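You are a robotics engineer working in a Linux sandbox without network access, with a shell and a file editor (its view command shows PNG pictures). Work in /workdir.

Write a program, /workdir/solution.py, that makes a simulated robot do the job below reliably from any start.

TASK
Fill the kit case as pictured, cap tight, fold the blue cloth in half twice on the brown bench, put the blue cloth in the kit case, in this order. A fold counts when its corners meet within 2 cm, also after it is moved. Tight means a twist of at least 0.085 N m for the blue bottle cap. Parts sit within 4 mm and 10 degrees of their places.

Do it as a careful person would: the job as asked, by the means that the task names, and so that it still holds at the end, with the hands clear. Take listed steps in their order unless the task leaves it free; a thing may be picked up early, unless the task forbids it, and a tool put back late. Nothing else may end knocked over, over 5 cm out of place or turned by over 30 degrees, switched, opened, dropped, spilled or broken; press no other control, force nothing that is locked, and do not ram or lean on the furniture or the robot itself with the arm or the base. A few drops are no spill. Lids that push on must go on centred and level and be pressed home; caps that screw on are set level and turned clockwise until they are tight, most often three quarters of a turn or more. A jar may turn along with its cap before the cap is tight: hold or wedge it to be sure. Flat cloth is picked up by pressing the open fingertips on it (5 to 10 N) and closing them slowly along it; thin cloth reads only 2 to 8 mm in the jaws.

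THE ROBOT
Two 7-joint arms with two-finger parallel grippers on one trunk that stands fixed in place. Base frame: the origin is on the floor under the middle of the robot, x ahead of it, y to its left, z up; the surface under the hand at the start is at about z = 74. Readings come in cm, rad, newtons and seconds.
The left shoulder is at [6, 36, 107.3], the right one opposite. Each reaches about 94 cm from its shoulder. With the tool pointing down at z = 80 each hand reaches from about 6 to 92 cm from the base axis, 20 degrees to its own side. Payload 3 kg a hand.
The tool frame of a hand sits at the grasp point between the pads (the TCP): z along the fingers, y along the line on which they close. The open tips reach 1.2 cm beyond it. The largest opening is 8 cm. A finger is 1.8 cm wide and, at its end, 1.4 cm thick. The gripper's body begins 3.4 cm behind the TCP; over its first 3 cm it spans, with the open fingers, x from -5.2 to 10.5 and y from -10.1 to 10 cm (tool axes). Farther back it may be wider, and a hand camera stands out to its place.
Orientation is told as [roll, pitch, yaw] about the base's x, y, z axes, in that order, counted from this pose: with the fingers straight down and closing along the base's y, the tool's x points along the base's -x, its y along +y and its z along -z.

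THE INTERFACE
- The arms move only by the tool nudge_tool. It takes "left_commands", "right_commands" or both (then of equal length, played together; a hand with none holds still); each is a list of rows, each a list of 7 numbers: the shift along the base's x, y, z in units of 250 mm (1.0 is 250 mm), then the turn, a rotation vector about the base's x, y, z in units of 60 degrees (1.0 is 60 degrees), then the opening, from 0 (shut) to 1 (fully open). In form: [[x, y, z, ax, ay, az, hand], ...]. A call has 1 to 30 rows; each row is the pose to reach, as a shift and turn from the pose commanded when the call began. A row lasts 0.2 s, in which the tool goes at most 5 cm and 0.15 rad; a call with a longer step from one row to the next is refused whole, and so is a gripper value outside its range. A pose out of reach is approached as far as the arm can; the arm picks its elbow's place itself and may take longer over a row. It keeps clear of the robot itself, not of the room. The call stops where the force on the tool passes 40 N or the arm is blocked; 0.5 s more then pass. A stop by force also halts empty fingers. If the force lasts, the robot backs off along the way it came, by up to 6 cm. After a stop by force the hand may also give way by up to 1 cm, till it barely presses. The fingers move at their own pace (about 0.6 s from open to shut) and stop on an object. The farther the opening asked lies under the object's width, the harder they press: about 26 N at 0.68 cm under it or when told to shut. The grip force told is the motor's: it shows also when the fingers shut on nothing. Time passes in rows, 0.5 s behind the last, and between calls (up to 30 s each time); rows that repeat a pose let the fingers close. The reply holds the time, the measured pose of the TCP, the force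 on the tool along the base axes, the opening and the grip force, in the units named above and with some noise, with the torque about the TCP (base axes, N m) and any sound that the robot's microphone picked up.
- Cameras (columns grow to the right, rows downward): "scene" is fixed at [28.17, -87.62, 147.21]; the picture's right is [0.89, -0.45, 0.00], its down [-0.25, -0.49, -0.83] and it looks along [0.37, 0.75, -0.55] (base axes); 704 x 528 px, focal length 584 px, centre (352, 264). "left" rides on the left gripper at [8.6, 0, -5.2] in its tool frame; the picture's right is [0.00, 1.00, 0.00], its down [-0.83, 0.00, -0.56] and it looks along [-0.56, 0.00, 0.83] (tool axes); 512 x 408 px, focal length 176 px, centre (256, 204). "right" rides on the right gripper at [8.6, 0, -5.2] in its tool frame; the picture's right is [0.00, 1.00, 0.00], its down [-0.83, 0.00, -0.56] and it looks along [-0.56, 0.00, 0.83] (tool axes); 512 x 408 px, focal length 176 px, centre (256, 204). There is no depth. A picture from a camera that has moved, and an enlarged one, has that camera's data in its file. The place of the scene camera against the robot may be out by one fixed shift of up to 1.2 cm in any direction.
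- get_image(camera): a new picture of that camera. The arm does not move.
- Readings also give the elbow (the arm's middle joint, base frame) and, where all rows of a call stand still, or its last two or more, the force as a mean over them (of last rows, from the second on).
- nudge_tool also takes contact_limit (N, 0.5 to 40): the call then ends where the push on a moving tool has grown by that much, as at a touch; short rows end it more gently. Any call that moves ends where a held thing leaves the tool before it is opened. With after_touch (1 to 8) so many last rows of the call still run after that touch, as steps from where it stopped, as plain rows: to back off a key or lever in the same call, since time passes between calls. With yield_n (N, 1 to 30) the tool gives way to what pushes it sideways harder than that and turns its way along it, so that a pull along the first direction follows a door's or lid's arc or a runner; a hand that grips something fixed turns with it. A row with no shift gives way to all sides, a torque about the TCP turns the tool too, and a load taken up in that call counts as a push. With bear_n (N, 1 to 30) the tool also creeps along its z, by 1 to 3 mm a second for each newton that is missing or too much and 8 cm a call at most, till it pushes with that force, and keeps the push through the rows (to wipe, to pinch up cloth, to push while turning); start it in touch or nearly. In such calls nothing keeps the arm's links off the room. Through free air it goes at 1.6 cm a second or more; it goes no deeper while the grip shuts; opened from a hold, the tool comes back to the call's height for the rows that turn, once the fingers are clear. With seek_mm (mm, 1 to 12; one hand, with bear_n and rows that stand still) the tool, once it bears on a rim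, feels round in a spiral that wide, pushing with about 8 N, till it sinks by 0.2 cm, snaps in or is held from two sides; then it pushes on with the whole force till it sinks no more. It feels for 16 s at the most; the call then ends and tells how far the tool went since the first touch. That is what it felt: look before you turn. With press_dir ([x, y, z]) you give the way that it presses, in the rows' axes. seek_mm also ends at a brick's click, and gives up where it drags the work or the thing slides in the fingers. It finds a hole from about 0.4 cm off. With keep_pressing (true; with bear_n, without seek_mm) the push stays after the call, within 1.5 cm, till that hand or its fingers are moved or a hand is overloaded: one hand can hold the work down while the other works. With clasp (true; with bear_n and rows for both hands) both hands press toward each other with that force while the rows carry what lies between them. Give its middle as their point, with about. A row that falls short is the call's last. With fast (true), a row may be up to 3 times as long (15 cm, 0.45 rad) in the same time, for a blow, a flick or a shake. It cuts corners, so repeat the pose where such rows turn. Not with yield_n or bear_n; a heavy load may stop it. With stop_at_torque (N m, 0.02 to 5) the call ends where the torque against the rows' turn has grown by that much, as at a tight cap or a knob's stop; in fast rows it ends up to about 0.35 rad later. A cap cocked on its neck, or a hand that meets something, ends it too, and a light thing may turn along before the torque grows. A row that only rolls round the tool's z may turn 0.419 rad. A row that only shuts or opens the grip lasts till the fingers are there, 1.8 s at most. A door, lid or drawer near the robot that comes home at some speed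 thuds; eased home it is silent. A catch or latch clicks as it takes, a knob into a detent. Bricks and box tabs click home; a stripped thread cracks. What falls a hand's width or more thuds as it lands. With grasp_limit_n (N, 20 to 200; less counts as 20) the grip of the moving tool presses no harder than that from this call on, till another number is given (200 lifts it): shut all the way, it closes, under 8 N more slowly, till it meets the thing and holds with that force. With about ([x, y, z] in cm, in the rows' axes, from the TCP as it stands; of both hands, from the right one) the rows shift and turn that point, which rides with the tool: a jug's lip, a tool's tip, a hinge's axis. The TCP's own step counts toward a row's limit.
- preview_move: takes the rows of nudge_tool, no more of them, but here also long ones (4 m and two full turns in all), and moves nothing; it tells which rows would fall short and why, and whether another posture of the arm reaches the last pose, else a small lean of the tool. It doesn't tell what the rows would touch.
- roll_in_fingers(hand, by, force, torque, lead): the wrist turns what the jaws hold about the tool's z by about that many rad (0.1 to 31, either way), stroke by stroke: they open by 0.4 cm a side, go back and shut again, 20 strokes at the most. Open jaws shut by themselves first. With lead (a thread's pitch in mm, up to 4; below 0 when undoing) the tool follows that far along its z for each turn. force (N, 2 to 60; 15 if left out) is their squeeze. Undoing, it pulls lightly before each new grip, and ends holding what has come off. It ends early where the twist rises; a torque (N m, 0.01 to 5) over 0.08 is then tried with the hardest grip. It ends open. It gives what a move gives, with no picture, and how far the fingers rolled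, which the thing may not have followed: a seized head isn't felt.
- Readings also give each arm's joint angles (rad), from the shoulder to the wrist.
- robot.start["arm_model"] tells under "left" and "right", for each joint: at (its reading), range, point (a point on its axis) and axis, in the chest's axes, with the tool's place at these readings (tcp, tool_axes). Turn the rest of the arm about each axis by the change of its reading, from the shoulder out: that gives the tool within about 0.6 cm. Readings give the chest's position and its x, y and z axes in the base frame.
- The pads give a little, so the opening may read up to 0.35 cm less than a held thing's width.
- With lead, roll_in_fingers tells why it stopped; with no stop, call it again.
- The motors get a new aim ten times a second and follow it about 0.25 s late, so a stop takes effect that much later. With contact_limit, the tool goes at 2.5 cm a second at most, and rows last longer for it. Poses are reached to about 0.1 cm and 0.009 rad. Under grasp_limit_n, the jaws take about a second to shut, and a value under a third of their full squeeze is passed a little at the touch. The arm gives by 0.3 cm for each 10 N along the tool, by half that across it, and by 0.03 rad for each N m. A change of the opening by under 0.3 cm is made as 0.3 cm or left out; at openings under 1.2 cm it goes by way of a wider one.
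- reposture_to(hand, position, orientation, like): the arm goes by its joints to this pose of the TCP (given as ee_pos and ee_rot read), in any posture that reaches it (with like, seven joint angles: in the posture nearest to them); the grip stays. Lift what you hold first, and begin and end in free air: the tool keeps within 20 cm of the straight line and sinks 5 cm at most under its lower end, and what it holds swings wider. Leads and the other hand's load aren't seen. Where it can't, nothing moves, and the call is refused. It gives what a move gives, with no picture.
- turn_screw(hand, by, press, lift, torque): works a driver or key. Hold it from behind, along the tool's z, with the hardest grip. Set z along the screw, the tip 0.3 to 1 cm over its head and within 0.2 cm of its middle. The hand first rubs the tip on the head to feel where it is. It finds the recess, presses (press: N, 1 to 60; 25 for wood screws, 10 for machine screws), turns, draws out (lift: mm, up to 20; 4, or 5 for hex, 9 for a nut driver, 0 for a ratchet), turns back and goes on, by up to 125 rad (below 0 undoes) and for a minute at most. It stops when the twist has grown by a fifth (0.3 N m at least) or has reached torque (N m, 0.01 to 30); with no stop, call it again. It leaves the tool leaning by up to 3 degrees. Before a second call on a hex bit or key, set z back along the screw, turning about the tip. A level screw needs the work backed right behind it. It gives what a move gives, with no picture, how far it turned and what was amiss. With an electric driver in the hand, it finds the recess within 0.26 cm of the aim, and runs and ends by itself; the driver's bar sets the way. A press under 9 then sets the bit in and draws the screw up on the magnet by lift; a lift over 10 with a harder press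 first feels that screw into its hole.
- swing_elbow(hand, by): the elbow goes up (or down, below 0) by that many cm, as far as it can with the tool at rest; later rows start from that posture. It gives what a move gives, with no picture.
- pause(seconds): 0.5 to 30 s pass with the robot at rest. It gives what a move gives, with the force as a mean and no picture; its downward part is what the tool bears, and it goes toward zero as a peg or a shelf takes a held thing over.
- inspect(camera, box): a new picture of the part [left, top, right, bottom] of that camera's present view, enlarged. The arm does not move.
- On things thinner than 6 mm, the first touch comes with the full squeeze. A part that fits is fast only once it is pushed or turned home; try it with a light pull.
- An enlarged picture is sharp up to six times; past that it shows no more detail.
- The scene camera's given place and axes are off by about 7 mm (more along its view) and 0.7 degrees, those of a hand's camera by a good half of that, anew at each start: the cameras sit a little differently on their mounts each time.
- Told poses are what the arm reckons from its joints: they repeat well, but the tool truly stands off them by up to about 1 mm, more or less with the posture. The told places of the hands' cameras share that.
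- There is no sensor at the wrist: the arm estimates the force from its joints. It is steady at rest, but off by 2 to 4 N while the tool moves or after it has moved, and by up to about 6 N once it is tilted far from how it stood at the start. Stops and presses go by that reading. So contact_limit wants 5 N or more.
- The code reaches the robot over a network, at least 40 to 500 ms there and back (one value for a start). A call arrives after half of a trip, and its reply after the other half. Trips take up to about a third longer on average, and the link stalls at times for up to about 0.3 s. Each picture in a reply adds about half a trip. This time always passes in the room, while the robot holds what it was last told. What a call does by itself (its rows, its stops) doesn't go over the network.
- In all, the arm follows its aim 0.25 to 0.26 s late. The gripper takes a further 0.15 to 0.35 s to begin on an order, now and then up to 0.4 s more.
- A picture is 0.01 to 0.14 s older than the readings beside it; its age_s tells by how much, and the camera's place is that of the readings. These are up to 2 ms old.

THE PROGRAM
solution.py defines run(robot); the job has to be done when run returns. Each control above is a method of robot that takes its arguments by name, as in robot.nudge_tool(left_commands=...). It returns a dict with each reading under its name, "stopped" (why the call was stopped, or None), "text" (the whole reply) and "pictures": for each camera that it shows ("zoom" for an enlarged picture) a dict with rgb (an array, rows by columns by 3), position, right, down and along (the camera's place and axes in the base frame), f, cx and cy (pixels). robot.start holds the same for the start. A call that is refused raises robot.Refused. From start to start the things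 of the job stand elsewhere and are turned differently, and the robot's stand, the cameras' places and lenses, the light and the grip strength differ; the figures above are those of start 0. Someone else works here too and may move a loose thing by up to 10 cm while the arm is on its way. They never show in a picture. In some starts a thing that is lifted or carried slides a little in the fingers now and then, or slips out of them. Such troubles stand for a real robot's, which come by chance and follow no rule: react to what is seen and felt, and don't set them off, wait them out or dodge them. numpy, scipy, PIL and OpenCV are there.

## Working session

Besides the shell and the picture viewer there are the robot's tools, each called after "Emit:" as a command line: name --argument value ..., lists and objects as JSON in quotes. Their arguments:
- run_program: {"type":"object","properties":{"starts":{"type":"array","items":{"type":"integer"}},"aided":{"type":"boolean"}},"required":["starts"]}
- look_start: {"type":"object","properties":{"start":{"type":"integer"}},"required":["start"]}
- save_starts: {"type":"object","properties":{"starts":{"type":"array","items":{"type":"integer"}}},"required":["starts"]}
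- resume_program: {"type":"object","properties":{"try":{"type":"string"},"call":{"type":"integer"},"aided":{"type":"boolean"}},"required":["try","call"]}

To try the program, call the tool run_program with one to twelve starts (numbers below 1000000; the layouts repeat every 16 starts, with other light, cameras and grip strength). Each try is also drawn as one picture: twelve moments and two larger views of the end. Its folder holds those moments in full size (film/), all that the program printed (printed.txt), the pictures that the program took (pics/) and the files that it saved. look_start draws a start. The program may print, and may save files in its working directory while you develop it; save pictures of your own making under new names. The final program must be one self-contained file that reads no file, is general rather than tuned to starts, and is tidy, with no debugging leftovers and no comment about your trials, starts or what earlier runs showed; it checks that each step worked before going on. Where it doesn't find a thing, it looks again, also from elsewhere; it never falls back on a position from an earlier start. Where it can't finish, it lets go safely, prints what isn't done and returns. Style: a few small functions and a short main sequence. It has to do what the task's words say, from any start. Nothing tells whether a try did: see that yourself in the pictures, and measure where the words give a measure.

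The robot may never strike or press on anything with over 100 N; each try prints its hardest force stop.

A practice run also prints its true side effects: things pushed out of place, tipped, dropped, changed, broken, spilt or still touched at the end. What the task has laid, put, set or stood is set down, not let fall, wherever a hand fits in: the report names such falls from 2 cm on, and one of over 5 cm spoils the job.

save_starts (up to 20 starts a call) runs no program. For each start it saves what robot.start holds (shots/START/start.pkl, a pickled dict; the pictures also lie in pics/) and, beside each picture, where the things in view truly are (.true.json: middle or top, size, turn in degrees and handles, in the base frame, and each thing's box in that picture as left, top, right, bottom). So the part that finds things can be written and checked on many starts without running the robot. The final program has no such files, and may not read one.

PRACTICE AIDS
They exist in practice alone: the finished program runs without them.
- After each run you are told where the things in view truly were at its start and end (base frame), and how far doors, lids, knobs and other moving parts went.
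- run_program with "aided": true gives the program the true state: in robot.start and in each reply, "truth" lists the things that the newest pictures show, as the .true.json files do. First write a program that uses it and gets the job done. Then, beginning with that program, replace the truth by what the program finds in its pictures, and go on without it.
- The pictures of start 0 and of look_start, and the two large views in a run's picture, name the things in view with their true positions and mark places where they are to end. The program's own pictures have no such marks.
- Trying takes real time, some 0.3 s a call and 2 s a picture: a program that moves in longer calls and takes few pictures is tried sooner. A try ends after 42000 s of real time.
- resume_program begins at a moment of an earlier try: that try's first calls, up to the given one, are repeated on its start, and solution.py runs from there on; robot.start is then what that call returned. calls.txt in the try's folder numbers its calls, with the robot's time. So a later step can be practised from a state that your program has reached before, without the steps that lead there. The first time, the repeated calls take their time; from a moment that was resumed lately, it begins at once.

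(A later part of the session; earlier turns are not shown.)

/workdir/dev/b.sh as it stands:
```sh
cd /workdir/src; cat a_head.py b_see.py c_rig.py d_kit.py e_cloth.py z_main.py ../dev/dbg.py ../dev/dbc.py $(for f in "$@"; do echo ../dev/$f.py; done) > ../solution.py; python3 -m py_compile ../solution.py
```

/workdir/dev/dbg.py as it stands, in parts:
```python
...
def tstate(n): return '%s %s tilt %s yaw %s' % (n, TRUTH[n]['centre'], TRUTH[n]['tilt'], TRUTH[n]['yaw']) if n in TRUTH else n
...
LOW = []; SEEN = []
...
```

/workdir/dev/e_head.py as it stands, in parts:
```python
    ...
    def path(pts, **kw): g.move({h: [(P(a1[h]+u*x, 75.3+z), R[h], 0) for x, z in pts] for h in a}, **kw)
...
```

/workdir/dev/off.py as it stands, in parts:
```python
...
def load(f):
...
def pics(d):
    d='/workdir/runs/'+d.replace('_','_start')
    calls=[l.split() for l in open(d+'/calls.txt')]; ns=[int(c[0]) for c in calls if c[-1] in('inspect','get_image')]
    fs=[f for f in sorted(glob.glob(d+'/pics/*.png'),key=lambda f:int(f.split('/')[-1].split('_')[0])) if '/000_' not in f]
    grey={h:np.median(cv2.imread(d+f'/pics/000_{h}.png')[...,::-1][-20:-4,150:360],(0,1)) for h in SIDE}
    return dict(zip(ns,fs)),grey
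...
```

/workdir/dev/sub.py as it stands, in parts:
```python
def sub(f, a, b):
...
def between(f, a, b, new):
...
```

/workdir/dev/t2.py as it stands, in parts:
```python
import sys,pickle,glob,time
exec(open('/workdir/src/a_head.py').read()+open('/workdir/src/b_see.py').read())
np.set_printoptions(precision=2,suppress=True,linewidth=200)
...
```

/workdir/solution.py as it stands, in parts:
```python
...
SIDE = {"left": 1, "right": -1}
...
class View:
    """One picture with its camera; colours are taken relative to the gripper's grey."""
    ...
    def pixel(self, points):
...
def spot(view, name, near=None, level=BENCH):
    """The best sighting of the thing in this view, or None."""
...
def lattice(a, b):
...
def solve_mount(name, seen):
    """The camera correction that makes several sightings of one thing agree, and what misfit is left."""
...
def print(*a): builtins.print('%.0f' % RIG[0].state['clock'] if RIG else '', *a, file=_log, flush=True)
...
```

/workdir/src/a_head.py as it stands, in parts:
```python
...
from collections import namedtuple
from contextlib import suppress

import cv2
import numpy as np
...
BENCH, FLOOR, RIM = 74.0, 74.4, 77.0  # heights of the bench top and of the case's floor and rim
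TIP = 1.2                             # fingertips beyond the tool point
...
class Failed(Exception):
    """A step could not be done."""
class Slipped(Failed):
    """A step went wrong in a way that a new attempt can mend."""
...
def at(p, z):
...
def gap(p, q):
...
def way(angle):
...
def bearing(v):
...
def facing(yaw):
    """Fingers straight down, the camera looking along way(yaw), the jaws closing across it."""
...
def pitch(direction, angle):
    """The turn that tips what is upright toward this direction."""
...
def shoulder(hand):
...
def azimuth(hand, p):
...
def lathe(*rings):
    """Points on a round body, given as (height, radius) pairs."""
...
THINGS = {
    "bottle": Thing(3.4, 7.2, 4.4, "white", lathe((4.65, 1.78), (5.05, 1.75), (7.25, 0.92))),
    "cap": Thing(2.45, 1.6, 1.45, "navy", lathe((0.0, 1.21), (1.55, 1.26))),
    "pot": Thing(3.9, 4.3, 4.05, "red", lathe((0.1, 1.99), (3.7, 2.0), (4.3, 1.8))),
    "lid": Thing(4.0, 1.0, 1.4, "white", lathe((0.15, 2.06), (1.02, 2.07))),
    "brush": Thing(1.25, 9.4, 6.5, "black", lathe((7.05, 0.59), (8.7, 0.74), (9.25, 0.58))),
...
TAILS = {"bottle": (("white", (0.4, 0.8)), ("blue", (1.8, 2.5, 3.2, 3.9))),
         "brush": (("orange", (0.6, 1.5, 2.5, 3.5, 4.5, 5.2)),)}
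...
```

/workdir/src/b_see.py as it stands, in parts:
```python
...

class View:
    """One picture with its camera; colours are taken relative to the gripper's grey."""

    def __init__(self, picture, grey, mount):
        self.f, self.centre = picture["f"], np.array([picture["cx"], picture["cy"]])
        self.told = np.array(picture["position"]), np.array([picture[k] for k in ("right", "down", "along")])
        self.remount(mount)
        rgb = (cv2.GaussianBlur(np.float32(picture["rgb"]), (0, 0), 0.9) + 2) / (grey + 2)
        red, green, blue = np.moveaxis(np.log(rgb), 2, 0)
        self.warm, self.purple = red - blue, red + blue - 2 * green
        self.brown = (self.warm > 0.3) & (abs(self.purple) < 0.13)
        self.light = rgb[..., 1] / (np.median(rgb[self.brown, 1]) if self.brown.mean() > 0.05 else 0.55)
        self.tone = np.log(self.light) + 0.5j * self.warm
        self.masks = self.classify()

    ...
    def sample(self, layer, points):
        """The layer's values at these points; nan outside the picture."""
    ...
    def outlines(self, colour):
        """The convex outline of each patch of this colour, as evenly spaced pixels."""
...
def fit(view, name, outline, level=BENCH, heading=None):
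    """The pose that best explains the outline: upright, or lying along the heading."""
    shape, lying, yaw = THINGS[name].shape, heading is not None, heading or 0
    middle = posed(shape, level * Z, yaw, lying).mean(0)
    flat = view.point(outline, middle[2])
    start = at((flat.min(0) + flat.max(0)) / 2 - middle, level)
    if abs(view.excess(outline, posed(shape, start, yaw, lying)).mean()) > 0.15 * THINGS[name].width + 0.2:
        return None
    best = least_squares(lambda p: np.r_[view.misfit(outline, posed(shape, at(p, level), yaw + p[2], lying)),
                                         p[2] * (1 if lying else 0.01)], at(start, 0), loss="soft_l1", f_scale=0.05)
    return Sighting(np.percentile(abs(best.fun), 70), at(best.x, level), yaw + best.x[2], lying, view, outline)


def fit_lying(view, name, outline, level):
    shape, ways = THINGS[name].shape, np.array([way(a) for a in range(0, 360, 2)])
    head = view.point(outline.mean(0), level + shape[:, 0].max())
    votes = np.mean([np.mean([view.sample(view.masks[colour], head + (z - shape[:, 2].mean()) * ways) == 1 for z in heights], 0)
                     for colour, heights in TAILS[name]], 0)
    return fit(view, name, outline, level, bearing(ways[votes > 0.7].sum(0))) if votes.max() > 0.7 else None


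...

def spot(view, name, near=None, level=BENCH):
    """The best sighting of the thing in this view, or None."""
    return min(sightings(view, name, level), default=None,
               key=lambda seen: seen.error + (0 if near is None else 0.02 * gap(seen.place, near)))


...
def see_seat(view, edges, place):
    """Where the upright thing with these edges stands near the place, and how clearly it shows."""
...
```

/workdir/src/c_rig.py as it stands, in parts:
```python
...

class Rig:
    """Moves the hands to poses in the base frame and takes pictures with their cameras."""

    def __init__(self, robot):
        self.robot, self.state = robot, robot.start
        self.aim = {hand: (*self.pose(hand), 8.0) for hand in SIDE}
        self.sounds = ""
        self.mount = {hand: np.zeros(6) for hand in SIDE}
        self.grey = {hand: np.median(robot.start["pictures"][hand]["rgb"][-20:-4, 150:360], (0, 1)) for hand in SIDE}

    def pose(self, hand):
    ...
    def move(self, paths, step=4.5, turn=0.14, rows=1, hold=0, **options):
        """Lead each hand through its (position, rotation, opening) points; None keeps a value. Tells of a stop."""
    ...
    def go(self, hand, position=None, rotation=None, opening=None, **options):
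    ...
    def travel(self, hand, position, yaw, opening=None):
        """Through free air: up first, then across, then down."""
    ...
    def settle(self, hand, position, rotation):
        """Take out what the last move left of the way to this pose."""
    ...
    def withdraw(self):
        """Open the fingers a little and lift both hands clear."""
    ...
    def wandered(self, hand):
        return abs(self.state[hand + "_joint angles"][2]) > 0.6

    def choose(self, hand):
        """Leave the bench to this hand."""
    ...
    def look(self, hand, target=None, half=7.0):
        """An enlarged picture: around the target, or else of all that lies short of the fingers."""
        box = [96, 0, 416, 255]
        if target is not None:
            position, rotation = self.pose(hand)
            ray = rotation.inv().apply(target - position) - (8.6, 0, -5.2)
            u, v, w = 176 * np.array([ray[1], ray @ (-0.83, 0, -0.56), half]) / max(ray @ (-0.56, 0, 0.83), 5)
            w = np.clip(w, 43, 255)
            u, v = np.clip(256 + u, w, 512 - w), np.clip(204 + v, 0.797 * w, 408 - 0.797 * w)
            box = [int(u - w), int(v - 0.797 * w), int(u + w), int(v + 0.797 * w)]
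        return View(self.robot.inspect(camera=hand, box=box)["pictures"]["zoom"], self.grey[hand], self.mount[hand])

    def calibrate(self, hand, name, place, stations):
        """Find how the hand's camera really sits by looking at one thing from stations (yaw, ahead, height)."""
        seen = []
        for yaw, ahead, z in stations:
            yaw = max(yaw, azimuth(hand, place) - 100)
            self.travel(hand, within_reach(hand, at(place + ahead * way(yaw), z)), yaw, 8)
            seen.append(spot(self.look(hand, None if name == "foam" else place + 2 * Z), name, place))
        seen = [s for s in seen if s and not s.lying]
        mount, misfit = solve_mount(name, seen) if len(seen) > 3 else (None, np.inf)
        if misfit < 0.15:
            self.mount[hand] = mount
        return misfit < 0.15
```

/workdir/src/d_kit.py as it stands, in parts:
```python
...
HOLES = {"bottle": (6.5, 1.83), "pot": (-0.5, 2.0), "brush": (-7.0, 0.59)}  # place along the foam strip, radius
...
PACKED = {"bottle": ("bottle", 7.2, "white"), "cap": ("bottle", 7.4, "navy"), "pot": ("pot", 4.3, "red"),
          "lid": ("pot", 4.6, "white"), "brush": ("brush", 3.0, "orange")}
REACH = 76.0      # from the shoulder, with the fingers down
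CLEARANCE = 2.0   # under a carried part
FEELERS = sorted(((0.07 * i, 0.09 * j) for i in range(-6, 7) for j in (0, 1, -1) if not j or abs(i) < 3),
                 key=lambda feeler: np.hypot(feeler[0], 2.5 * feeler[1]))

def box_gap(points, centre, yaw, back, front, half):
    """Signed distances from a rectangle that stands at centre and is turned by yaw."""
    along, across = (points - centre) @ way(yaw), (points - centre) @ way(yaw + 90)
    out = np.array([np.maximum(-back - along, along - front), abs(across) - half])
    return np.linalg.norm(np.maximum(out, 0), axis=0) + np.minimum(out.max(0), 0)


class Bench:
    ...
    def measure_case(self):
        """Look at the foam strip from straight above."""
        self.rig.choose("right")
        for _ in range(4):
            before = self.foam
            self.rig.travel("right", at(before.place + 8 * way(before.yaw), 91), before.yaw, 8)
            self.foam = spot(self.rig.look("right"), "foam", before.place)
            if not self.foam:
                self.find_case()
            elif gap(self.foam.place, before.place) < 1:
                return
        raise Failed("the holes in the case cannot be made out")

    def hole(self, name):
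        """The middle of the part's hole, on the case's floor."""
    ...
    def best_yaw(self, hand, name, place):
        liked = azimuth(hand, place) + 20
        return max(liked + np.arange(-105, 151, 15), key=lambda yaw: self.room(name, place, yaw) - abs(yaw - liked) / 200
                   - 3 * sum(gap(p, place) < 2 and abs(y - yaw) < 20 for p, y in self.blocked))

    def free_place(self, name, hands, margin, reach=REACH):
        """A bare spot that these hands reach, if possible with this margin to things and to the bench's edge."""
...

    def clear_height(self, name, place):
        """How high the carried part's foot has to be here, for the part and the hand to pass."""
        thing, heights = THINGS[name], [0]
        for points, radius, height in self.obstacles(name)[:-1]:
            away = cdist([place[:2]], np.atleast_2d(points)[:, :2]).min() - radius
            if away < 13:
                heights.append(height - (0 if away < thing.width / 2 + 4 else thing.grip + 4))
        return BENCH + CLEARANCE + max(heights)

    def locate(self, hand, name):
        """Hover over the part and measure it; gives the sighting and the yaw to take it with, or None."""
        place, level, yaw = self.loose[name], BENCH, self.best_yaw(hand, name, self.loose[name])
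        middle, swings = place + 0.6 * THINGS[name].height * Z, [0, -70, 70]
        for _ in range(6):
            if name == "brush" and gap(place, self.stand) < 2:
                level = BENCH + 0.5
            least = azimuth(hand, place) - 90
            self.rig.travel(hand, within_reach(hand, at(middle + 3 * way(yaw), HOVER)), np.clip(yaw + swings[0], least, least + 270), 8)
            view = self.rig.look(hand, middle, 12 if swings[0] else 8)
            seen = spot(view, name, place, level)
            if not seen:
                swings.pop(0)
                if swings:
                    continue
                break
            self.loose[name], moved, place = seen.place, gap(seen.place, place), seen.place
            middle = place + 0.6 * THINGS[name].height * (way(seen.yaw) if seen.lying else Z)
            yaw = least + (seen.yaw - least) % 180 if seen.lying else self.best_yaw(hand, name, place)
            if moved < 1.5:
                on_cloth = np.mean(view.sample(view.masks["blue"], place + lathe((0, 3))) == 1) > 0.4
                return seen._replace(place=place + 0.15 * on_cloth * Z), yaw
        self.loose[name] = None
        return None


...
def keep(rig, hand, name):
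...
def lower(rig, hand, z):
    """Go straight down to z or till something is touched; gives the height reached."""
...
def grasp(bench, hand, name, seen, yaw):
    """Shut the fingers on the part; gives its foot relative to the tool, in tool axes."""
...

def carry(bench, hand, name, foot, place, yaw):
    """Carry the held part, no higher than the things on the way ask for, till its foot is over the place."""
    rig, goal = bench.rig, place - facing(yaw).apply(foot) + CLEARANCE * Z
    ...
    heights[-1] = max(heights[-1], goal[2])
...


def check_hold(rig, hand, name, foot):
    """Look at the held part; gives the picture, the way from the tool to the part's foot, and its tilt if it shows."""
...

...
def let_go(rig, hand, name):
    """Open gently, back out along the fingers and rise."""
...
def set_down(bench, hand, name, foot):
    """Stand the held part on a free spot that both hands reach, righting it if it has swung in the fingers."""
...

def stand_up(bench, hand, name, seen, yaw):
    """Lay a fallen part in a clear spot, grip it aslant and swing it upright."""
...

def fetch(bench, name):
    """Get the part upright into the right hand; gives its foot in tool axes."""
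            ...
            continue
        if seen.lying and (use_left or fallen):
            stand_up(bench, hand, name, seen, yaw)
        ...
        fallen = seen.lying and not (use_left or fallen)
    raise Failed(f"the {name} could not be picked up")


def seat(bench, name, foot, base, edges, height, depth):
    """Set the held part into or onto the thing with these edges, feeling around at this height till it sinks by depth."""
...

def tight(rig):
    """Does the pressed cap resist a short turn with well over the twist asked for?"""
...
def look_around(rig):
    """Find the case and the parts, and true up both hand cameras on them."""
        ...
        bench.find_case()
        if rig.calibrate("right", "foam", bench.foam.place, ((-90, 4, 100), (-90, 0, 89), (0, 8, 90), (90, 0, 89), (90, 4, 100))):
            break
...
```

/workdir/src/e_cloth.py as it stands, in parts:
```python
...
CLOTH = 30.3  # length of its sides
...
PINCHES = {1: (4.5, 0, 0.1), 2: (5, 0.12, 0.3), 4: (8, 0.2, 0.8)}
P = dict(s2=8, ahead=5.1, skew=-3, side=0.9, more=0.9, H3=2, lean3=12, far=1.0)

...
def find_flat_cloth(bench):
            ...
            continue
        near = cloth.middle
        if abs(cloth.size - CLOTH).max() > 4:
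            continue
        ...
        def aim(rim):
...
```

View /workdir/tmp/a.png

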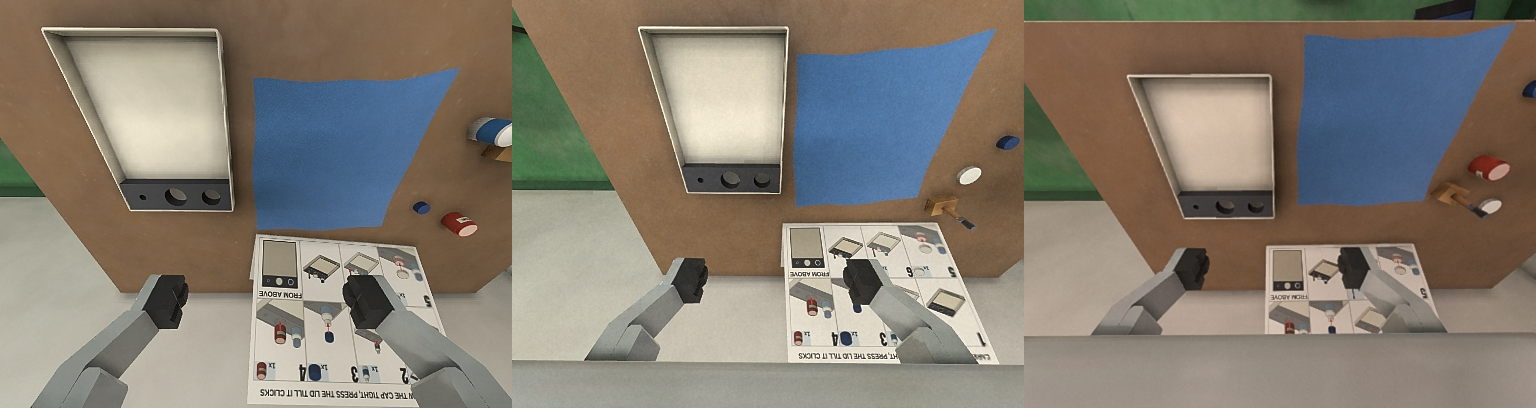

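```bash
cd /workdir/dev; cat > o6.py <<'EOF'
from off import *
D={}
for d in sorted(glob.glob('/workdir/runs/0[4-6]*')):
    if os.path.exists(d+'/pics/016_zoom.png') and 'resume' not in open(d+'/solution.py').read(): D[int(d.split('start')[1])]=d
A=[];M=[]
def wp(c): r,g,b=np.log(c+2); return np.array([r-b,r+b-2*g,g])
for s,d in D.items():
    fs,grey=pics(d[14:17]+f'_{s}'); f=list(fs.values())
    v=View(load(f[0]),grey['right'],np.zeros(6)); rgb=load(f[0])['rgb']; fo=spot(v,'foam')
    if not fo: print(s,'nofoam'); continue
    bench=np.median(rgb[v.brown],0); u=v.pixel(fo.place+lattice(X*.5,Y*.5)-13*X).astype(int); u=u[(u[:,1]>0)]
    if not len(u): continue
    floor=np.median(rgb[u[:,1],u[:,0]],0); u=v.pixel(fo.place+lattice(X*.2,Y*.1)-4.5*Y+2.8*Z).astype(int); foam=np.median(rgb[u[:,1],u[:,0]],0)
    A.append([s,*(wp(bench)-wp(grey['right'])),*(wp(floor)-wp(grey['right'])),*(wp(foam)-wp(grey['right'])),*(wp(floor)-wp(bench)),*(wp(foam)-wp(bench)),*wp(bench)])
    seen=[spot(View(load(x),grey['right'],np.zeros(6)),'foam') for x in f[1:6]]
    try: m,e=solve_mount('foam',[x for x in seen if x]); M.append([s,sum(x is not None for x in seen),e,*m])
    except Exception as e: print(s,e)
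A=np.array(A); M=np.array(M); print(len(A)); print(np.median(A,0)[1:].reshape(-1,3).T); print(A[A[:,0]!=229].std(0)[1:].reshape(-1,3).T.round(3)*10); print(A[A[:,0]==229][0,1:].reshape(-1,3).T); print(A.min(0)[-3:],A.max(0)[-3:])
print(M.std(0)); print(M[np.argsort(-abs(M[:,5]))[:8]]); print(M[M[:,1]<5][:,:3].T)
EOF
python3 o6.py
```

```text
17 nofoam
53
[[ 0.45  0.09 -0.07 -0.36 -0.52  0.51]
 [ 0.   -0.02  0.07 -0.02  0.07 -0.05]
 [-0.37  0.33 -0.82  0.71 -0.43  4.48]]
[[0.19 0.14 0.16 0.16 0.17 0.68]
 [0.16 0.15 0.21 0.11 0.2  0.26]
 [1.03 0.98 1.18 0.34 0.58 1.33]]
[[ 0.41  0.05 -0.12 -0.36 -0.53  0.52]
 [-0.01 -0.02  0.06 -0.01  0.08 -0.07]
 [-0.52  0.1  -0.88  0.61 -0.37  4.71]]
[ 0.34 -0.1   4.13] [0.67 0.03 4.74]
[81.64  0.27  0.01  0.3   0.25  0.5   0.24  0.29  0.24]
[[  7.     5.     0.04  -0.07  -0.1   -1.28  -0.24  -0.27   0.05]
 [234.     5.     0.03   0.1   -0.66  -1.21   0.06   0.27   0.1 ]
 [116.     5.     0.06  -0.06  -0.28  -1.12   0.19   0.26  -0.33]
 [229.     3.     0.03  -0.74  -0.49   1.09   0.02  -0.41   0.14]
 [ 78.     5.     0.04   0.04  -0.12  -1.06   0.63   0.27  -0.07]
 [ 84.     5.     0.06   0.1    0.1    1.    -0.     0.22  -0.35]
 [174.     5.     0.03  -0.01   0.21  -0.94   0.31  -0.17   0.07]
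 [ 36.     5.     0.04   0.51  -0.51  -0.86   0.34   0.32  -0.23]]
[[229.  ]
 [  3.  ]
 [  0.03]]
```

```bash
cd /workdir; for s in 9 234 215; do grep -B1 -E 'SEAT|NONE' runs/064_start$s/log.txt | cut -c1-100; echo $(grep inspect runs/064_start$s/calls.txt | awk '{printf "%s ",$1}'); done; grep -h -i 'seat lid' runs/06[24]*/log.txt | cut -c1-90
```

```text
395 locate #184 right lid [-0.03 -0.01] 71 
471   SEAT lid True 8 [80.04 80.   79.53] [ 0.32 -0.05] 0.38
3 5 7 9 11 13 16 19 21 23 25 27 29 31 33 35 37 39 41 44 56 67 70 80 87 97 124 126 135 138 141 152 161 164 177 184 197 247 250 262 269 280 295 297 299 306 314 315 319 320 323 336 340 342 354
398   seat pot True 1 [78.45] [0.06 0.  ] 0.56
424 locate #195 left lid NONE lid [35.7, 28.7, 74.5] tilt 0 yaw -115.0
448 locate #205 right lid [-0.03 -0.08] 85 
631   SEAT lid True 23 [79.95 80.04 79.49] [ 0.34 -0.46] 0.43
3 5 7 9 11 13 15 18 20 22 24 26 28 30 32 34 36 38 40 49 56 66 75 78 91 98 110 146 149 162 169 179 188 191 193 195 197 199 201 205 214 346 349 362 369 380 387 389 391 398 406 407 411 412 415 427 430 432 443
138 locate #79 right cap [-0.   -0.04] 58 
187   SEAT cap True 5 [82.88 82.89 81.99] [-0.05 -0.21] 1.20
246 locate #148 right pot [ 0.01 -0.03] 88 
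298   SEAT pot True 5 [80.61 80.74 78.39] [ 0.06 -0.19] 0.60
3 5 7 9 11 13 15 18 20 22 24 26 28 30 32 34 46 53 66 76 79 92 146 148 162 193 196 209 221 224 237 244 258 266 268 275 277 287 295 306 307 311 312 315 328 333 335 347
326   seat lid True 1 [79.47] [ 0.03 -0.19] 0.49
359   seat lid True 1 [79.55] [ 0.06 -0.05] 0.50
447   seat lid True 2 [79.99 79.54] [-0.02 -0.14] 0.59
388   seat lid True 1 [79.54] [-0.02  0.06] 0.45
421   seat lid True 1 [79.5] [ 0.11 -0.06] 0.66
467   seat lid True 1 [79.49] [ 0.11 -0.03] 0.56
468   seat lid True 1 [79.53] [ 0.03 -0.12] 0.54
347   seat lid True 1 [79.54] [ 0.08 -0.18] 0.67
403   seat lid True 1 [79.46] [0.06 0.  ] 0.64
449   seat lid True 3 [80.01 80.05 79.58] [ 0.2  -0.05] 0.61
383   seat lid True 1 [79.55] [ 0.   -0.05] 0.64
631   SEAT lid True 23 [79.95 80.04 79.49] [ 0.34 -0.46] 0.43
683   seat lid True 1 [79.62] [0.06 0.06] 0.64
568   seat lid True 1 [79.66] [ 0.   -0.11] 0.54
471   SEAT lid True 8 [80.04 80.   79.53] [ 0.32 -0.05] 0.38
```

```bash
cd /workdir; python3 dev/pp.py 400 064_9:197 064_234:214,191,193 064_215:92,162 064_228:106,108 064_238:64,73,111,454; grep inspect runs/064_start228/calls.txt | awk '{printf "%s ",$1}' | cut -c40-200
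```

```text
3 35 45 52 65 73 76 89 92 94 107 114 127 130 132 134 137 150 280 286 288 301 431 437 439 450 456 462 464 477 480 482 484 487 500 623 630 632 645 778 785 
```

View /workdir/tmp/a.png

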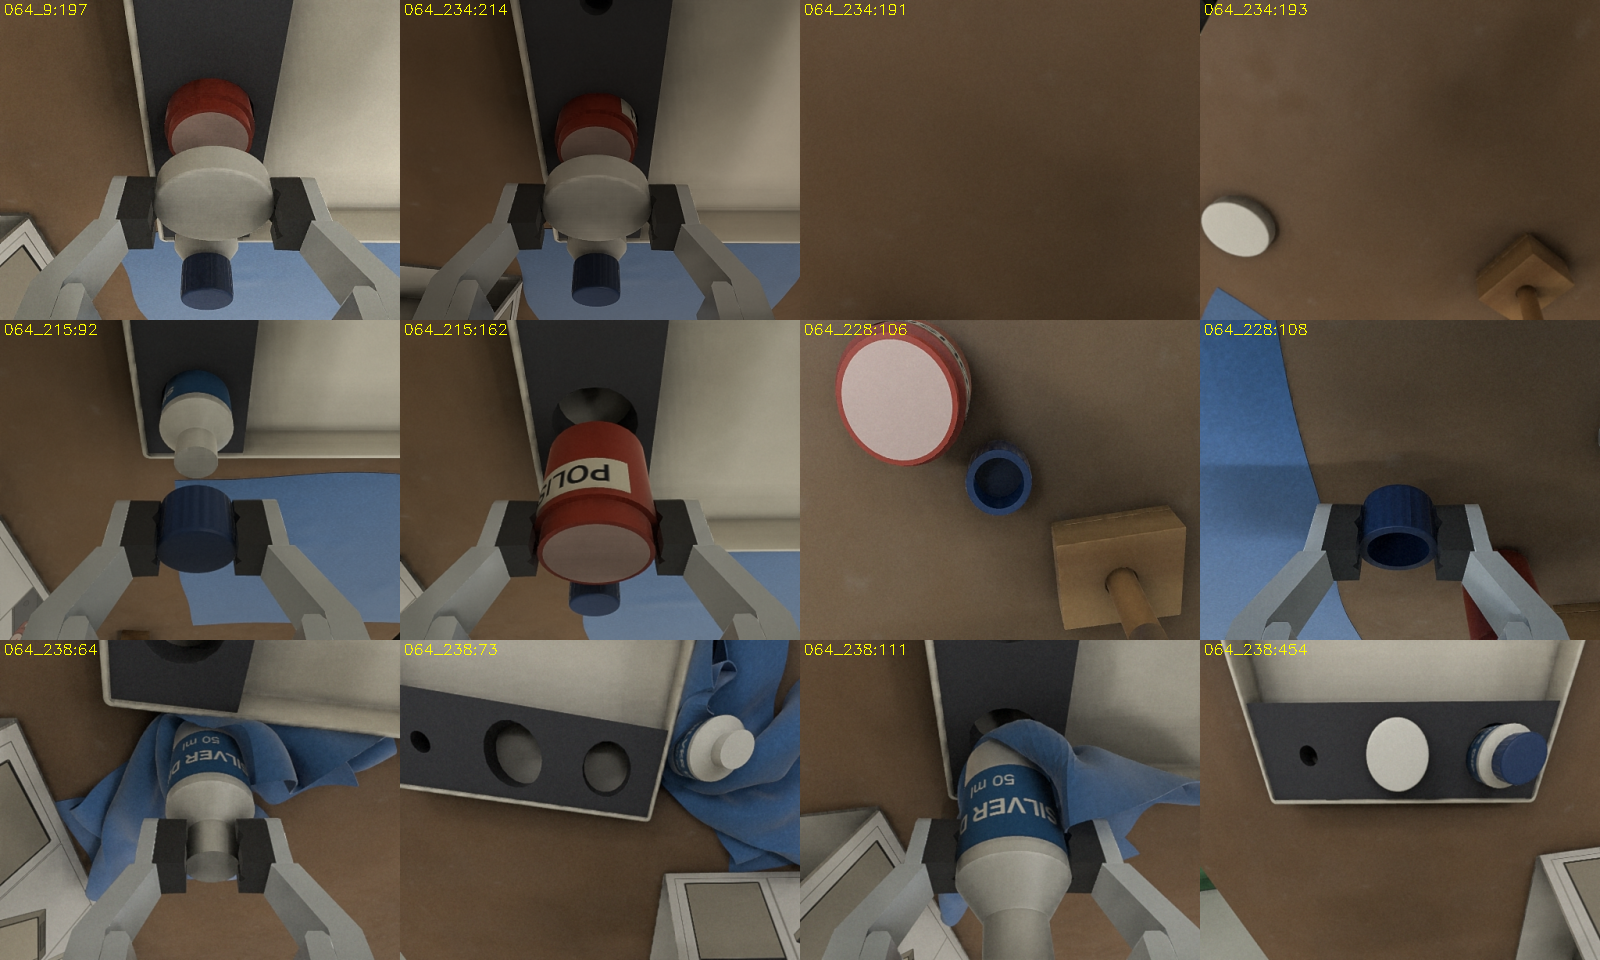

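```bash
cd /workdir/dev; cat > h2.py <<'EOF'

def run(robot):
    rig = Rig(robot); h = 'right'; p = at((52, -50), 92); hd = azimuth(h, p) - 90
    for hd, As in ((azimuth(h, p) - 90, (45, 55, 65, 75)), (azimuth(h, p) + 90, (-25, -33, -40, -48))):
        rig.travel(h, at((52, -41), 92), hd, 3)
        for a in As:
            rig.go(h, None, pitch(way(hd), a) * facing(hd))
            rig.go(h, at((52, -41), 81), contact_limit=8); s = rig.go(h, at((52, -41), 74.5), step=.15, contact_limit=6)
            print(a, rig.pose(h)[0], s[:50], rig.state[h + '_moment'], rig.state[h + '_contact_force'])
            rig.go(h, at((52, -41), 88))
        rig.go(h, at((52, -41), 92), facing(hd))
EOF
sh b.sh h2
```

```text
(no output)
```

Emit:
run_program --starts '[0]' --aided true

```text
start 0: the program ran to its end; ended at 130 s after 41 calls; force stops 0; side effects: none; picture: runs/065_start0/film.png
truly, at the start (base frame, cm): silver dip bottle middle [71.6, 45.4, 77.6], turned 162.0 degrees; red polish pot middle [42.6, 40.7, 76.1], turned 57.0 degrees; round brush middle [70.7, 36.8, 79.2], turned 89.0 degrees; blue bottle cap middle [42.3, 31.1, 74.8], turned 29.0 degrees; white pot lid middle [52.6, 33.1, 74.5], turned 79.0 degrees; blue cloth middle [51.8, 6.5, 74.0], its own corners [[35.5, 21.6, 74.1], [36.8, -8.7, 74.1], [67.1, -8.0, 74.1], [65.9, 22.2, 74.1]], 100% lying open; brown bench top [64.0, 8.0, 74.0], turned -90.0 degrees; kit case top [46.0, -22.0, 74.4], turned -90.0 degrees; brush block middle [70.7, 36.8, 75.2], turned -91.0 degrees; kit case middle [49.0, -22.0, 75.5], turned -90.0 degrees
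truly, at the end (base frame, cm): silver dip bottle middle [71.6, 45.4, 77.6], turned 162.0 degrees; red polish pot middle [42.6, 40.7, 76.1], turned 57.0 degrees; round brush middle [70.7, 36.8, 79.2], turned 89.0 degrees; blue bottle cap middle [42.3, 31.1, 74.8], turned 29.0 degrees; white pot lid middle [52.6, 33.1, 74.5], turned 79.0 degrees; blue cloth middle [51.8, 6.5, 74.0], its own corners [[35.5, 21.6, 74.1], [36.8, -8.7, 74.1], [67.1, -8.0, 74.1], [65.9, 22.2, 74.1]], 100% lying open; brown bench top [64.0, 8.0, 74.0], turned -90.0 degrees; kit case top [46.0, -22.0, 74.4], turned -90.0 degrees; kit case middle [49.0, -22.0, 75.5], turned -90.0 degrees; brush block middle [70.7, 36.8, 75.2], turned -91.0 degrees
```

```bash
cd /workdir; cat runs/065*/log.txt
```

```text
20 45 [ 52.03 -41.02  75.51] stopped in row 10 (right hand): the force on the t [-0.36, -0.03, -0.02] [0.5, 2.5, 1.9]
35 55 [ 51.94 -41.02  75.67] stopped in row 8 (right hand): the force on the to [-0.36, 0.07, 0.08] [1.6, 0.6, 2.6]
48 65 [ 52.02 -40.94  76.84] stopped in row 30 (right hand): the force on the t [-0.45, -0.04, 0.11] [1.8, 1.3, 2.1]
59 75 [ 51.99 -40.94  77.85] stopped in row 23 (right hand): the force on the t [-0.57, -0.29, 0.09] [2.7, 3.6, 1.9]
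85 -25 [ 52.03 -40.99  75.51] stopped in row 11 (right hand): the force on the t [-0.28, 0.06, -0.19] [0.8, 1.2, 1.9]
101 -33 [ 51.95 -40.99  75.56] stopped in row 10 (right hand): the force on the t [-0.21, 0.06, 0.05] [0.4, -0.5, 1.8]
115 -40 [ 52.05 -40.95  76.38] stopped in row 4 (right hand): the force on the to [-0.56, 0.05, 0.01] [1.3, 3.4, 3.3]
126 -48 [ 51.98 -41.04  77.8 ] stopped in row 25 (right hand): the force on the t [-0.51, 0.09, 0.09] [2.1, 1.4, 3.8]
```

```bash
cd /workdir/dev; cat > o7.py <<'EOF'
from off import *
D={}
for d in sorted(glob.glob('/workdir/runs/0[0-6]*')):
    if 'resume' not in open(d+'/solution.py').read() and os.path.exists(d+'/pics/000_left.png'): D[int(d.split('start')[1])]=d
A=[]
for s,d in D.items():
  for h in SIDE:
    rgb=cv2.imread(d+f'/pics/000_{h}.png')[...,::-1]; g=np.log(np.median(rgb[-20:-4,150:360],(0,1))+2)
    L=np.log(cv2.blur(np.float32(rgb[:255,96:416]),(5,5))+2).reshape(-1,3); w=L@(1,0,-1); ok=(w>.2)&(abs(L@(1,-2,1)+.05)<.13)
    b=ok&(abs(w-np.percentile(w[ok],75))<.08); e=np.median(L[b],0)-g
    A.append([s,h=='left',e@(1,0,-1),e@(1,-2,1),e[1],b.mean()])
A=np.array(A); print(np.median(A,0),A.std(0)*10,A.min(0),A.max(0))
EOF
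python3 o7.py
```

```text
[96.    0.5   0.48 -0.02 -0.51  0.38] [817.66   5.     0.21   0.16   1.05   1.4 ] [ 0.    0.    0.41 -0.05 -0.77  0.16] [238.     1.     0.52   0.04  -0.25   0.66]
```

```bash
cd /workdir/dev; cat > /tmp/e1.py <<'EOF'
import sys; sys.path.insert(0,'/workdir/dev')
from sub import *
# --- seeing
sub('src/b_see.py','''class View:''','''def neutral(rgb):
    """What grey looks like to this camera: the gripper's body if it shows, else as reckoned from the bench's brown."""
    body = np.log(np.median(rgb[-20:-4, 150:360], (0, 1)) + 2)
    tones = np.log(cv2.blur(np.float32(rgb[:255, 96:416]), (5, 5)) + 2).reshape(-1, 3)
    tones = tones[(tones @ (1, 0, -1) > 0.2) & (abs(tones @ (1, -2, 1) + 0.05) < 0.13)]
    warm = tones @ (1, 0, -1)
    reckoned = np.median(tones[abs(warm - np.percentile(warm, 75)) < 0.08], 0) + (0.28, 0.51, 0.76) if len(warm) > 999 else body
    return np.exp(body if np.ptp(body - reckoned) < 0.06 else reckoned)


class View:''')
sub('src/b_see.py','/ (grey + 2)','/ grey')
sub('src/b_see.py',"relative to the gripper's grey","relative to grey")
sub('src/c_rig.py','np.median(robot.start["pictures"][hand]["rgb"][-20:-4, 150:360], (0, 1))','neutral(robot.start["pictures"][hand]["rgb"])')
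sub('dev/off.py',"np.median(cv2.imread(d+f'/pics/000_{h}.png')[...,::-1][-20:-4,150:360],(0,1))","neutral(cv2.imread(d+f'/pics/000_{h}.png')[...,::-1])")
sub('src/b_see.py','p[2] * (1 if lying else 0.01)]','p[2] * (1 if name in TAILS else 0.002)]')
between('src/b_see.py','def fit_lying(','def spot(','''def headings(view, name, outline, level):
    """The ways in which a fallen part with this outline may point."""
    if name not in TAILS:
        return range(0, 360, 60)
    shape, ways = THINGS[name].shape, np.array([way(a) for a in range(0, 360, 2)])
    head = view.point(outline.mean(0), level + shape[:, 0].max())
    votes = np.mean([np.mean([view.sample(view.masks[colour], head + (z - shape[:, 2].mean()) * ways) == 1 for z in heights], 0)
                     for colour, heights in TAILS[name]], 0)
    return [bearing(ways[votes > 0.7].sum(0))] if votes.max() > 0.7 else []


def plausible(name, seen):
    """Does the outline fit, has it bench or cloth around it, and is a blue label there only on the bottle?"""
    view, thing = seen.view, THINGS[name]
    distance = np.linalg.norm(seen.place - view.eye)
    if seen.error > 0.06 + 0.004 * distance + 0.04 * thing.shape[:, 1].max() or distance > 65:
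        return False
    middle = seen.outline.mean(0)
    if name == "brush" and view.sample(view.masks["black"], view.point(middle, BENCH)) != 1:
        return False
    if name == "foam" or seen.lying and name in TAILS:
        return True
    label = view.sample(view.masks["blue"], seen.place + lathe((2, 1.6), (3, 1.6))) == 1
    spokes = seen.outline - middle
    ring = view.point(seen.outline + spokes * (0.1 + 2.5 / np.linalg.norm(spokes, axis=1, keepdims=True)), BENCH)
    ground = view.sample(view.brown | (view.warm < -0.3) & (view.purple < 0.12), ring) == 1
    return ground.mean() > 0.45 and label.mean() > 0.1 if name == "bottle" else ground.mean() > 0.7


def sightings(view, name, level=BENCH):
    """For each patch that may be the thing, its likeliest pose."""
    for outline in view.outlines(THINGS[name].colour):
        fits = [fit(view, name, outline, level)]
        if name in TAILS or name != "foam" and not (fits[0] and fits[0].error < 0.04):
            fits += [fit(view, name, outline, level, heading) for heading in headings(view, name, outline, level)]
        fits = [seen for seen in fits if seen and plausible(name, seen)]
        if fits:
            yield min(fits, key=lambda seen: seen.error + 0.03 * seen.lying)


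def upside_down(name, seen):
    """Is the middle of the part's upper face too dark against its rim?"""
    view, thing = seen.view, THINGS[name]
    middle, rim = (np.median(view.sample(view.light, seen.place + lathe((thing.height, k * thing.width)))) for k in (0.25, 0.46))
    return not seen.lying and middle < rim * {"cap": 0.8, "pot": 1.35}.get(name, 0)


''')
# --- rig
sub('src/c_rig.py','''            ray = rotation.inv().apply(target - position) - (8.6, 0, -5.2)
            u, v, w = 176 * np.array([ray[1], ray @ (-0.83, 0, -0.56), half]) / max(ray @ (-0.56, 0, 0.83), 5)
''','''            ray = LENS_AXES @ (rotation.inv().apply(target - position) - LENS) - self.mount[hand][:3]
            u, v, w = self.robot.start["pictures"][hand]["f"] * at(ray, half) / max(ray[2], 5)
''')
sub('src/c_rig.py','''class Rig:''','''LENS, LENS_AXES = (8.6, 0, -5.2), np.array([(0, 1, 0), (-0.83, 0, -0.56), (-0.56, 0, 0.83)])  # hand camera, in tool axes


class Rig:''')
sub('src/c_rig.py','len(seen) > 3 else','len(seen) > 2 else')
sub('src/c_rig.py','        return misfit < 0.15','        return misfit < 0.15 and len(seen) > 3')
sub('src/c_rig.py','[2]) > 0.6','[2]) > 0.5')
# --- kit
sub('src/d_kit.py','((-90, 4, 100), (-90, 0, 89), (0, 8, 90), (90, 0, 89), (90, 4, 100))','((-90, 4, 100), (-90, 1, 90), (0, 8, 91), (90, 1, 90), (90, 4, 100))')
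sub('src/d_kit.py','8 * way(before.yaw), 91)','8 * way(before.yaw), 92)')
sub('src/d_kit.py','np.arange(-105, 151, 15)','np.arange(-105, 121, 15)')
sub('src/d_kit.py','least, least + 270','least, least + 240')
sub('src/d_kit.py','''CLEARANCE = 2.0   # under a carried part
''','''LOW = 1.68        # least height of a slanting tool over the bench
MOUTHS = {"bottle": (4.55, 1.72, 0, "white"), "pot": (4.37, 1.7, 0, None)}  # the clearest edge of each in its hole
''')
sub('src/d_kit.py','''def box_gap(''','''def clearance(name):
    """So high a part is carried that it drags on nothing, however far it slides in the fingers."""
    return max(THINGS[name].height - THINGS[name].grip + TIP + 0.4, 1.9)


def box_gap(''')
between('src/d_kit.py','    def clear_height(','    def locate(','''    def route(self, name, start, goal, yaws, free):
        """A way for the carried part's foot, as points and yaws: around other things rather than over them."""
        thing, routes, obstacles = THINGS[name], [], self.obstacles(name)[:-1]
        count, front = 3 + int(gap(start, goal) / 2 + abs(yaws[1] - yaws[0]) / 60), self.foam.place[0] - 24
        yaws, along = np.linspace(*yaws, count), np.linspace(0, 1, count)
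        for share, aside in product((0.2, 0.4), (0, 5, -5, 10, -10, 15, -15)):
            points = start + np.outer(along, goal - start)
            points += np.outer(np.interp(along, (0, share, 1), (0, aside, 0)), way(bearing(goal - start) + 90))
            heights = np.full(count, free)
            for (k, point), (others, radius, height) in product(enumerate(points), obstacles):
                for box, need in (((3.5, 3.5, thing.width / 2 + 3), height + (free if height <= 3 else 1.9)),
                                  ((5, 5, 12), height - thing.grip - 2.4), ((12, 0, 5), height - thing.grip - 2.4)):
                    if need > heights[k] and box_gap(others, point, yaws[k], *box).min() < radius:
                        heights[k] = need
            astray = abs(points[:, 0] - points[:, 0].clip(min(front, start[0], goal[0]), max(start[0], goal[0]))).max()
            points[:, 2] = [BENCH + (heights - 1.5 * abs(np.arange(count) - k)).max() for k in range(count)]
            routes.append((points[:, 2].sum() + 0.3 * abs(aside) + 50 * astray, points))
        return [points for _, points in sorted(routes, key=lambda route: route[0])], yaws

''')
sub('src/a_head.py','from contextlib import suppress\n','from contextlib import suppress\nfrom itertools import product\n')
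between('src/d_kit.py','def carry(','def check_hold','''def carry(bench, hand, name, foot, place, yaw, free):
    """Carry the held part, with this much free under it, till its foot is over the place."""
    rig, goal = bench.rig, place - facing(yaw).apply(foot) + free * Z
    start = rig.aim[hand][0]
    routes, yaws = bench.route(name, start, goal, (rig.yaw(hand), yaw), free)
    reached = [gap(p, shoulder(hand)) for p in (start, goal)]
    points = min(routes, key=lambda route: not all(min(32, *reached) - 0.1 < gap(p, shoulder(hand)) < max(REACH, *reached) + 0.1 for p in route))
    points = points + foot[2] * Z
    lift = [(p, None, 0) for p in (start + 0.4 * Z, at(start, max(points[0, 2], start[2] + 0.4)))]
    stopped = rig.move({hand: lift + [(p, facing(y), 0) for p, y in zip(points[1:], yaws[1:])]}, step=2.6)
    keep(rig, hand, name)
    if "force" in stopped:
        raise Slipped(f"the way of the {name} is blocked")
    rig.settle(hand, goal, facing(yaw))
    keep(rig, hand, name)


''')
sub('src/d_kit.py','carry(bench, hand, name, foot, place, yaw)\n','carry(bench, hand, name, foot, place, yaw, clearance(name))\n')
between('src/d_kit.py','def stand_up(','def fetch(','''def quarter_turn(rig, hand, name, grip, yaw, toward, rest):
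    """Take the part aslant and swing it so that its side toward the yaw (1) or away from it (-1) comes up."""
    first, sweep = 51 if toward > 0 else -32, np.interp(rest, (LOW, 2.4), (83, 90))
    level, slant, swung = (pitch(way(yaw), angle) * facing(yaw) for angle in (0, first, first - toward * sweep))
    rig.go(hand, opening=THINGS[name].width + 0.8, rows=3, hold=1)
    rig.move({hand: [(rig.aim[hand][0] + 0.2 * Z, level, None), (grip + 0.2 * Z, level, None), (None, slant, None)]}, step=1)
    rig.settle(hand, grip, slant)
    rig.go(hand, opening=0)
    rig.move({hand: [(grip + Z, slant, 0), (at(grip, BENCH + rest + 1.2), level, 0), (None, swung, 0)]}, step=1.5)
    keep(rig, hand, name)
    rig.go(hand, at(grip, BENCH + max(rest - 0.4 * (rest > 3), LOW)), step=0.12, contact_limit=6)


def stand_up(bench, hand, name, seen, yaw):
    """Lay a fallen part in a clear spot and swing it upright, by way of its side if it is upside down."""
    rig, thing = bench.rig, THINGS[name]
    place, below = bench.free_place(name, [hand], 14, reach=64), grasp(bench, hand, name, seen, yaw) * Z
    toward = np.sign(way(yaw) @ way(seen.yaw)) if seen.lying else 1
    yaw, axis = azimuth(hand, place) - 90, max(thing.width / 2, LOW)
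    carry(bench, hand, name, below, place, yaw, 2.5)
    lower(rig, hand, BENCH + below[2])
    if not seen.lying:
        high = max(thing.height / 2, LOW)
        quarter_turn(rig, hand, name, place + high * Z, yaw, 1, max(thing.width / 2 + 0.2, LOW))
        place = place + (high - thing.height + thing.grip) * way(yaw)
    quarter_turn(rig, hand, name, place + axis * Z, yaw, toward, max(thing.grip, LOW))
    let_go(rig, hand, name)
    bench.loose[name] = place


''')
between('src/d_kit.py','        if seen.lying and (use_left','    raise Failed(f"the {name} could','''        askew = seen.lying or upside_down(name, seen)
        if askew and (use_left or fallen):
            stand_up(bench, hand, name, seen, yaw)
        elif use_left:
            set_down(bench, hand, name, grasp(bench, hand, name, seen, yaw))
        elif not askew and gap(seen.place, shoulder(hand)) < reach + 1:
            return grasp(bench, hand, name, seen, yaw)
        fallen = askew and not (use_left or fallen)
''')
between('src/d_kit.py','def seat(','def tight','''def seat(bench, name, foot, base, edge, height, depth):
    """Set the held part into or onto the thing with this edge, feeling around at this height till it sinks by depth."""
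    rig, yaw = bench.rig, bench.foam.yaw + 90
    carry(bench, "right", name, foot, base + height * Z, yaw, clearance(name))
    for feelers in (FEELERS[:7], FEELERS):
        view, down, tilt = check_hold(rig, "right", name, foot)
        base, clearly = see_seat(view, [edge], base)
        if tilt is None or abs(tilt) > (5 if name in HOLES else 12) or clearly < 0.25:
            break
        middle = base + height * Z - down
        for along, across in feelers:
            point = middle + along * way(yaw) + across * way(yaw + 90) + 0.5 * Z
            if rig.go("right", point, facing(yaw), contact_limit=8):
                break
            rig.settle("right", point, facing(yaw))
            reached = lower(rig, "right", middle[2] - depth - 0.5)
            keep(rig, "right", name)
            if reached < middle[2] - 0.6 * depth:
                return True
            rig.go("right", point)
        rig.go("right", rig.aim["right"][0] + 1.5 * Z)
    return False


def insert(bench, name, foot):
    """Stand the bottle, the pot or the brush in its hole."""
    depth = BENCH + THINGS["foam"].height - FLOOR
    return seat(bench, name, foot, bench.hole(name), (depth, HOLES[name][1], 0, None), depth, depth)


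def put_on(bench, name, foot, depth):
    """Set the cap on the bottle or the lid on the pot."""
    jar = PACKED[name][0]
    return seat(bench, name, foot, bench.hole(jar), MOUTHS[jar], THINGS[jar].height, depth)


''')
# --- cloth
sub('src/e_cloth.py','ahead=5.1, skew=-3, side=0.9, more=0.9','ahead=5.0, skew=-2.3, side=0.6, more=0.6')
sub('src/e_cloth.py','''        near = cloth.middle
        if abs(cloth.size - CLOTH).max() > 4:''','''        near, moved = cloth.middle, gap(cloth.middle, near + shift)
        if abs(cloth.size - CLOTH).max() > 4 or moved > 2:''')
EOF
python3 /tmp/e1.py; cat > h2.py <<'EOF'

FLIP = set()
_ud = upside_down
def upside_down(name, seen):
    v, t = seen.view, THINGS[name]
    print('  ud #%d' % RIG[0].robot.n, name, seen.lying, '%.2f' % seen.error, _ud(name, seen), TRUTH[name]['tilt'], np.array([np.median(v.sample(v.light, seen.place + lathe((t.height, k * t.width)))) for k in (.05, .15, .25, .35, .4, .43, .46, .48)]))
    return TRUTH[name]['tilt'] > 150
def run(robot):
    rig = Rig(robot); bench = look_around(rig)
    for name in ('cap', 'lid', 'pot'):
        try:
            h = 'left'; rig.choose(h); seen, yaw = bench.locate(h, name); upside_down(name, seen)
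            stand_up(bench, h, name, seen, yaw)
            seen, yaw = bench.locate(h, name); upside_down(name, seen)
            p = seen.place; yaw = azimuth(h, p) - 90; t = THINGS[name]
            rig.travel(h, p + t.grip * Z + .3 * Z, yaw, t.width + 2)
            quarter_turn(rig, h, name, p + max(t.height / 2, LOW) * Z, yaw, 1, max(t.width / 2 + 0.2, LOW)); let_go(rig, h, name)
            for k in range(3):
                seen, yaw = bench.locate(h, name)
                if not (upside_down(name, seen) or seen.lying): break
                stand_up(bench, h, name, seen, yaw)
        except (Failed, TypeError) as e: print('FAILED', e, tstate(name)); rig.withdraw()
EOF
sh b.sh h2
```

```text
(no output)
```

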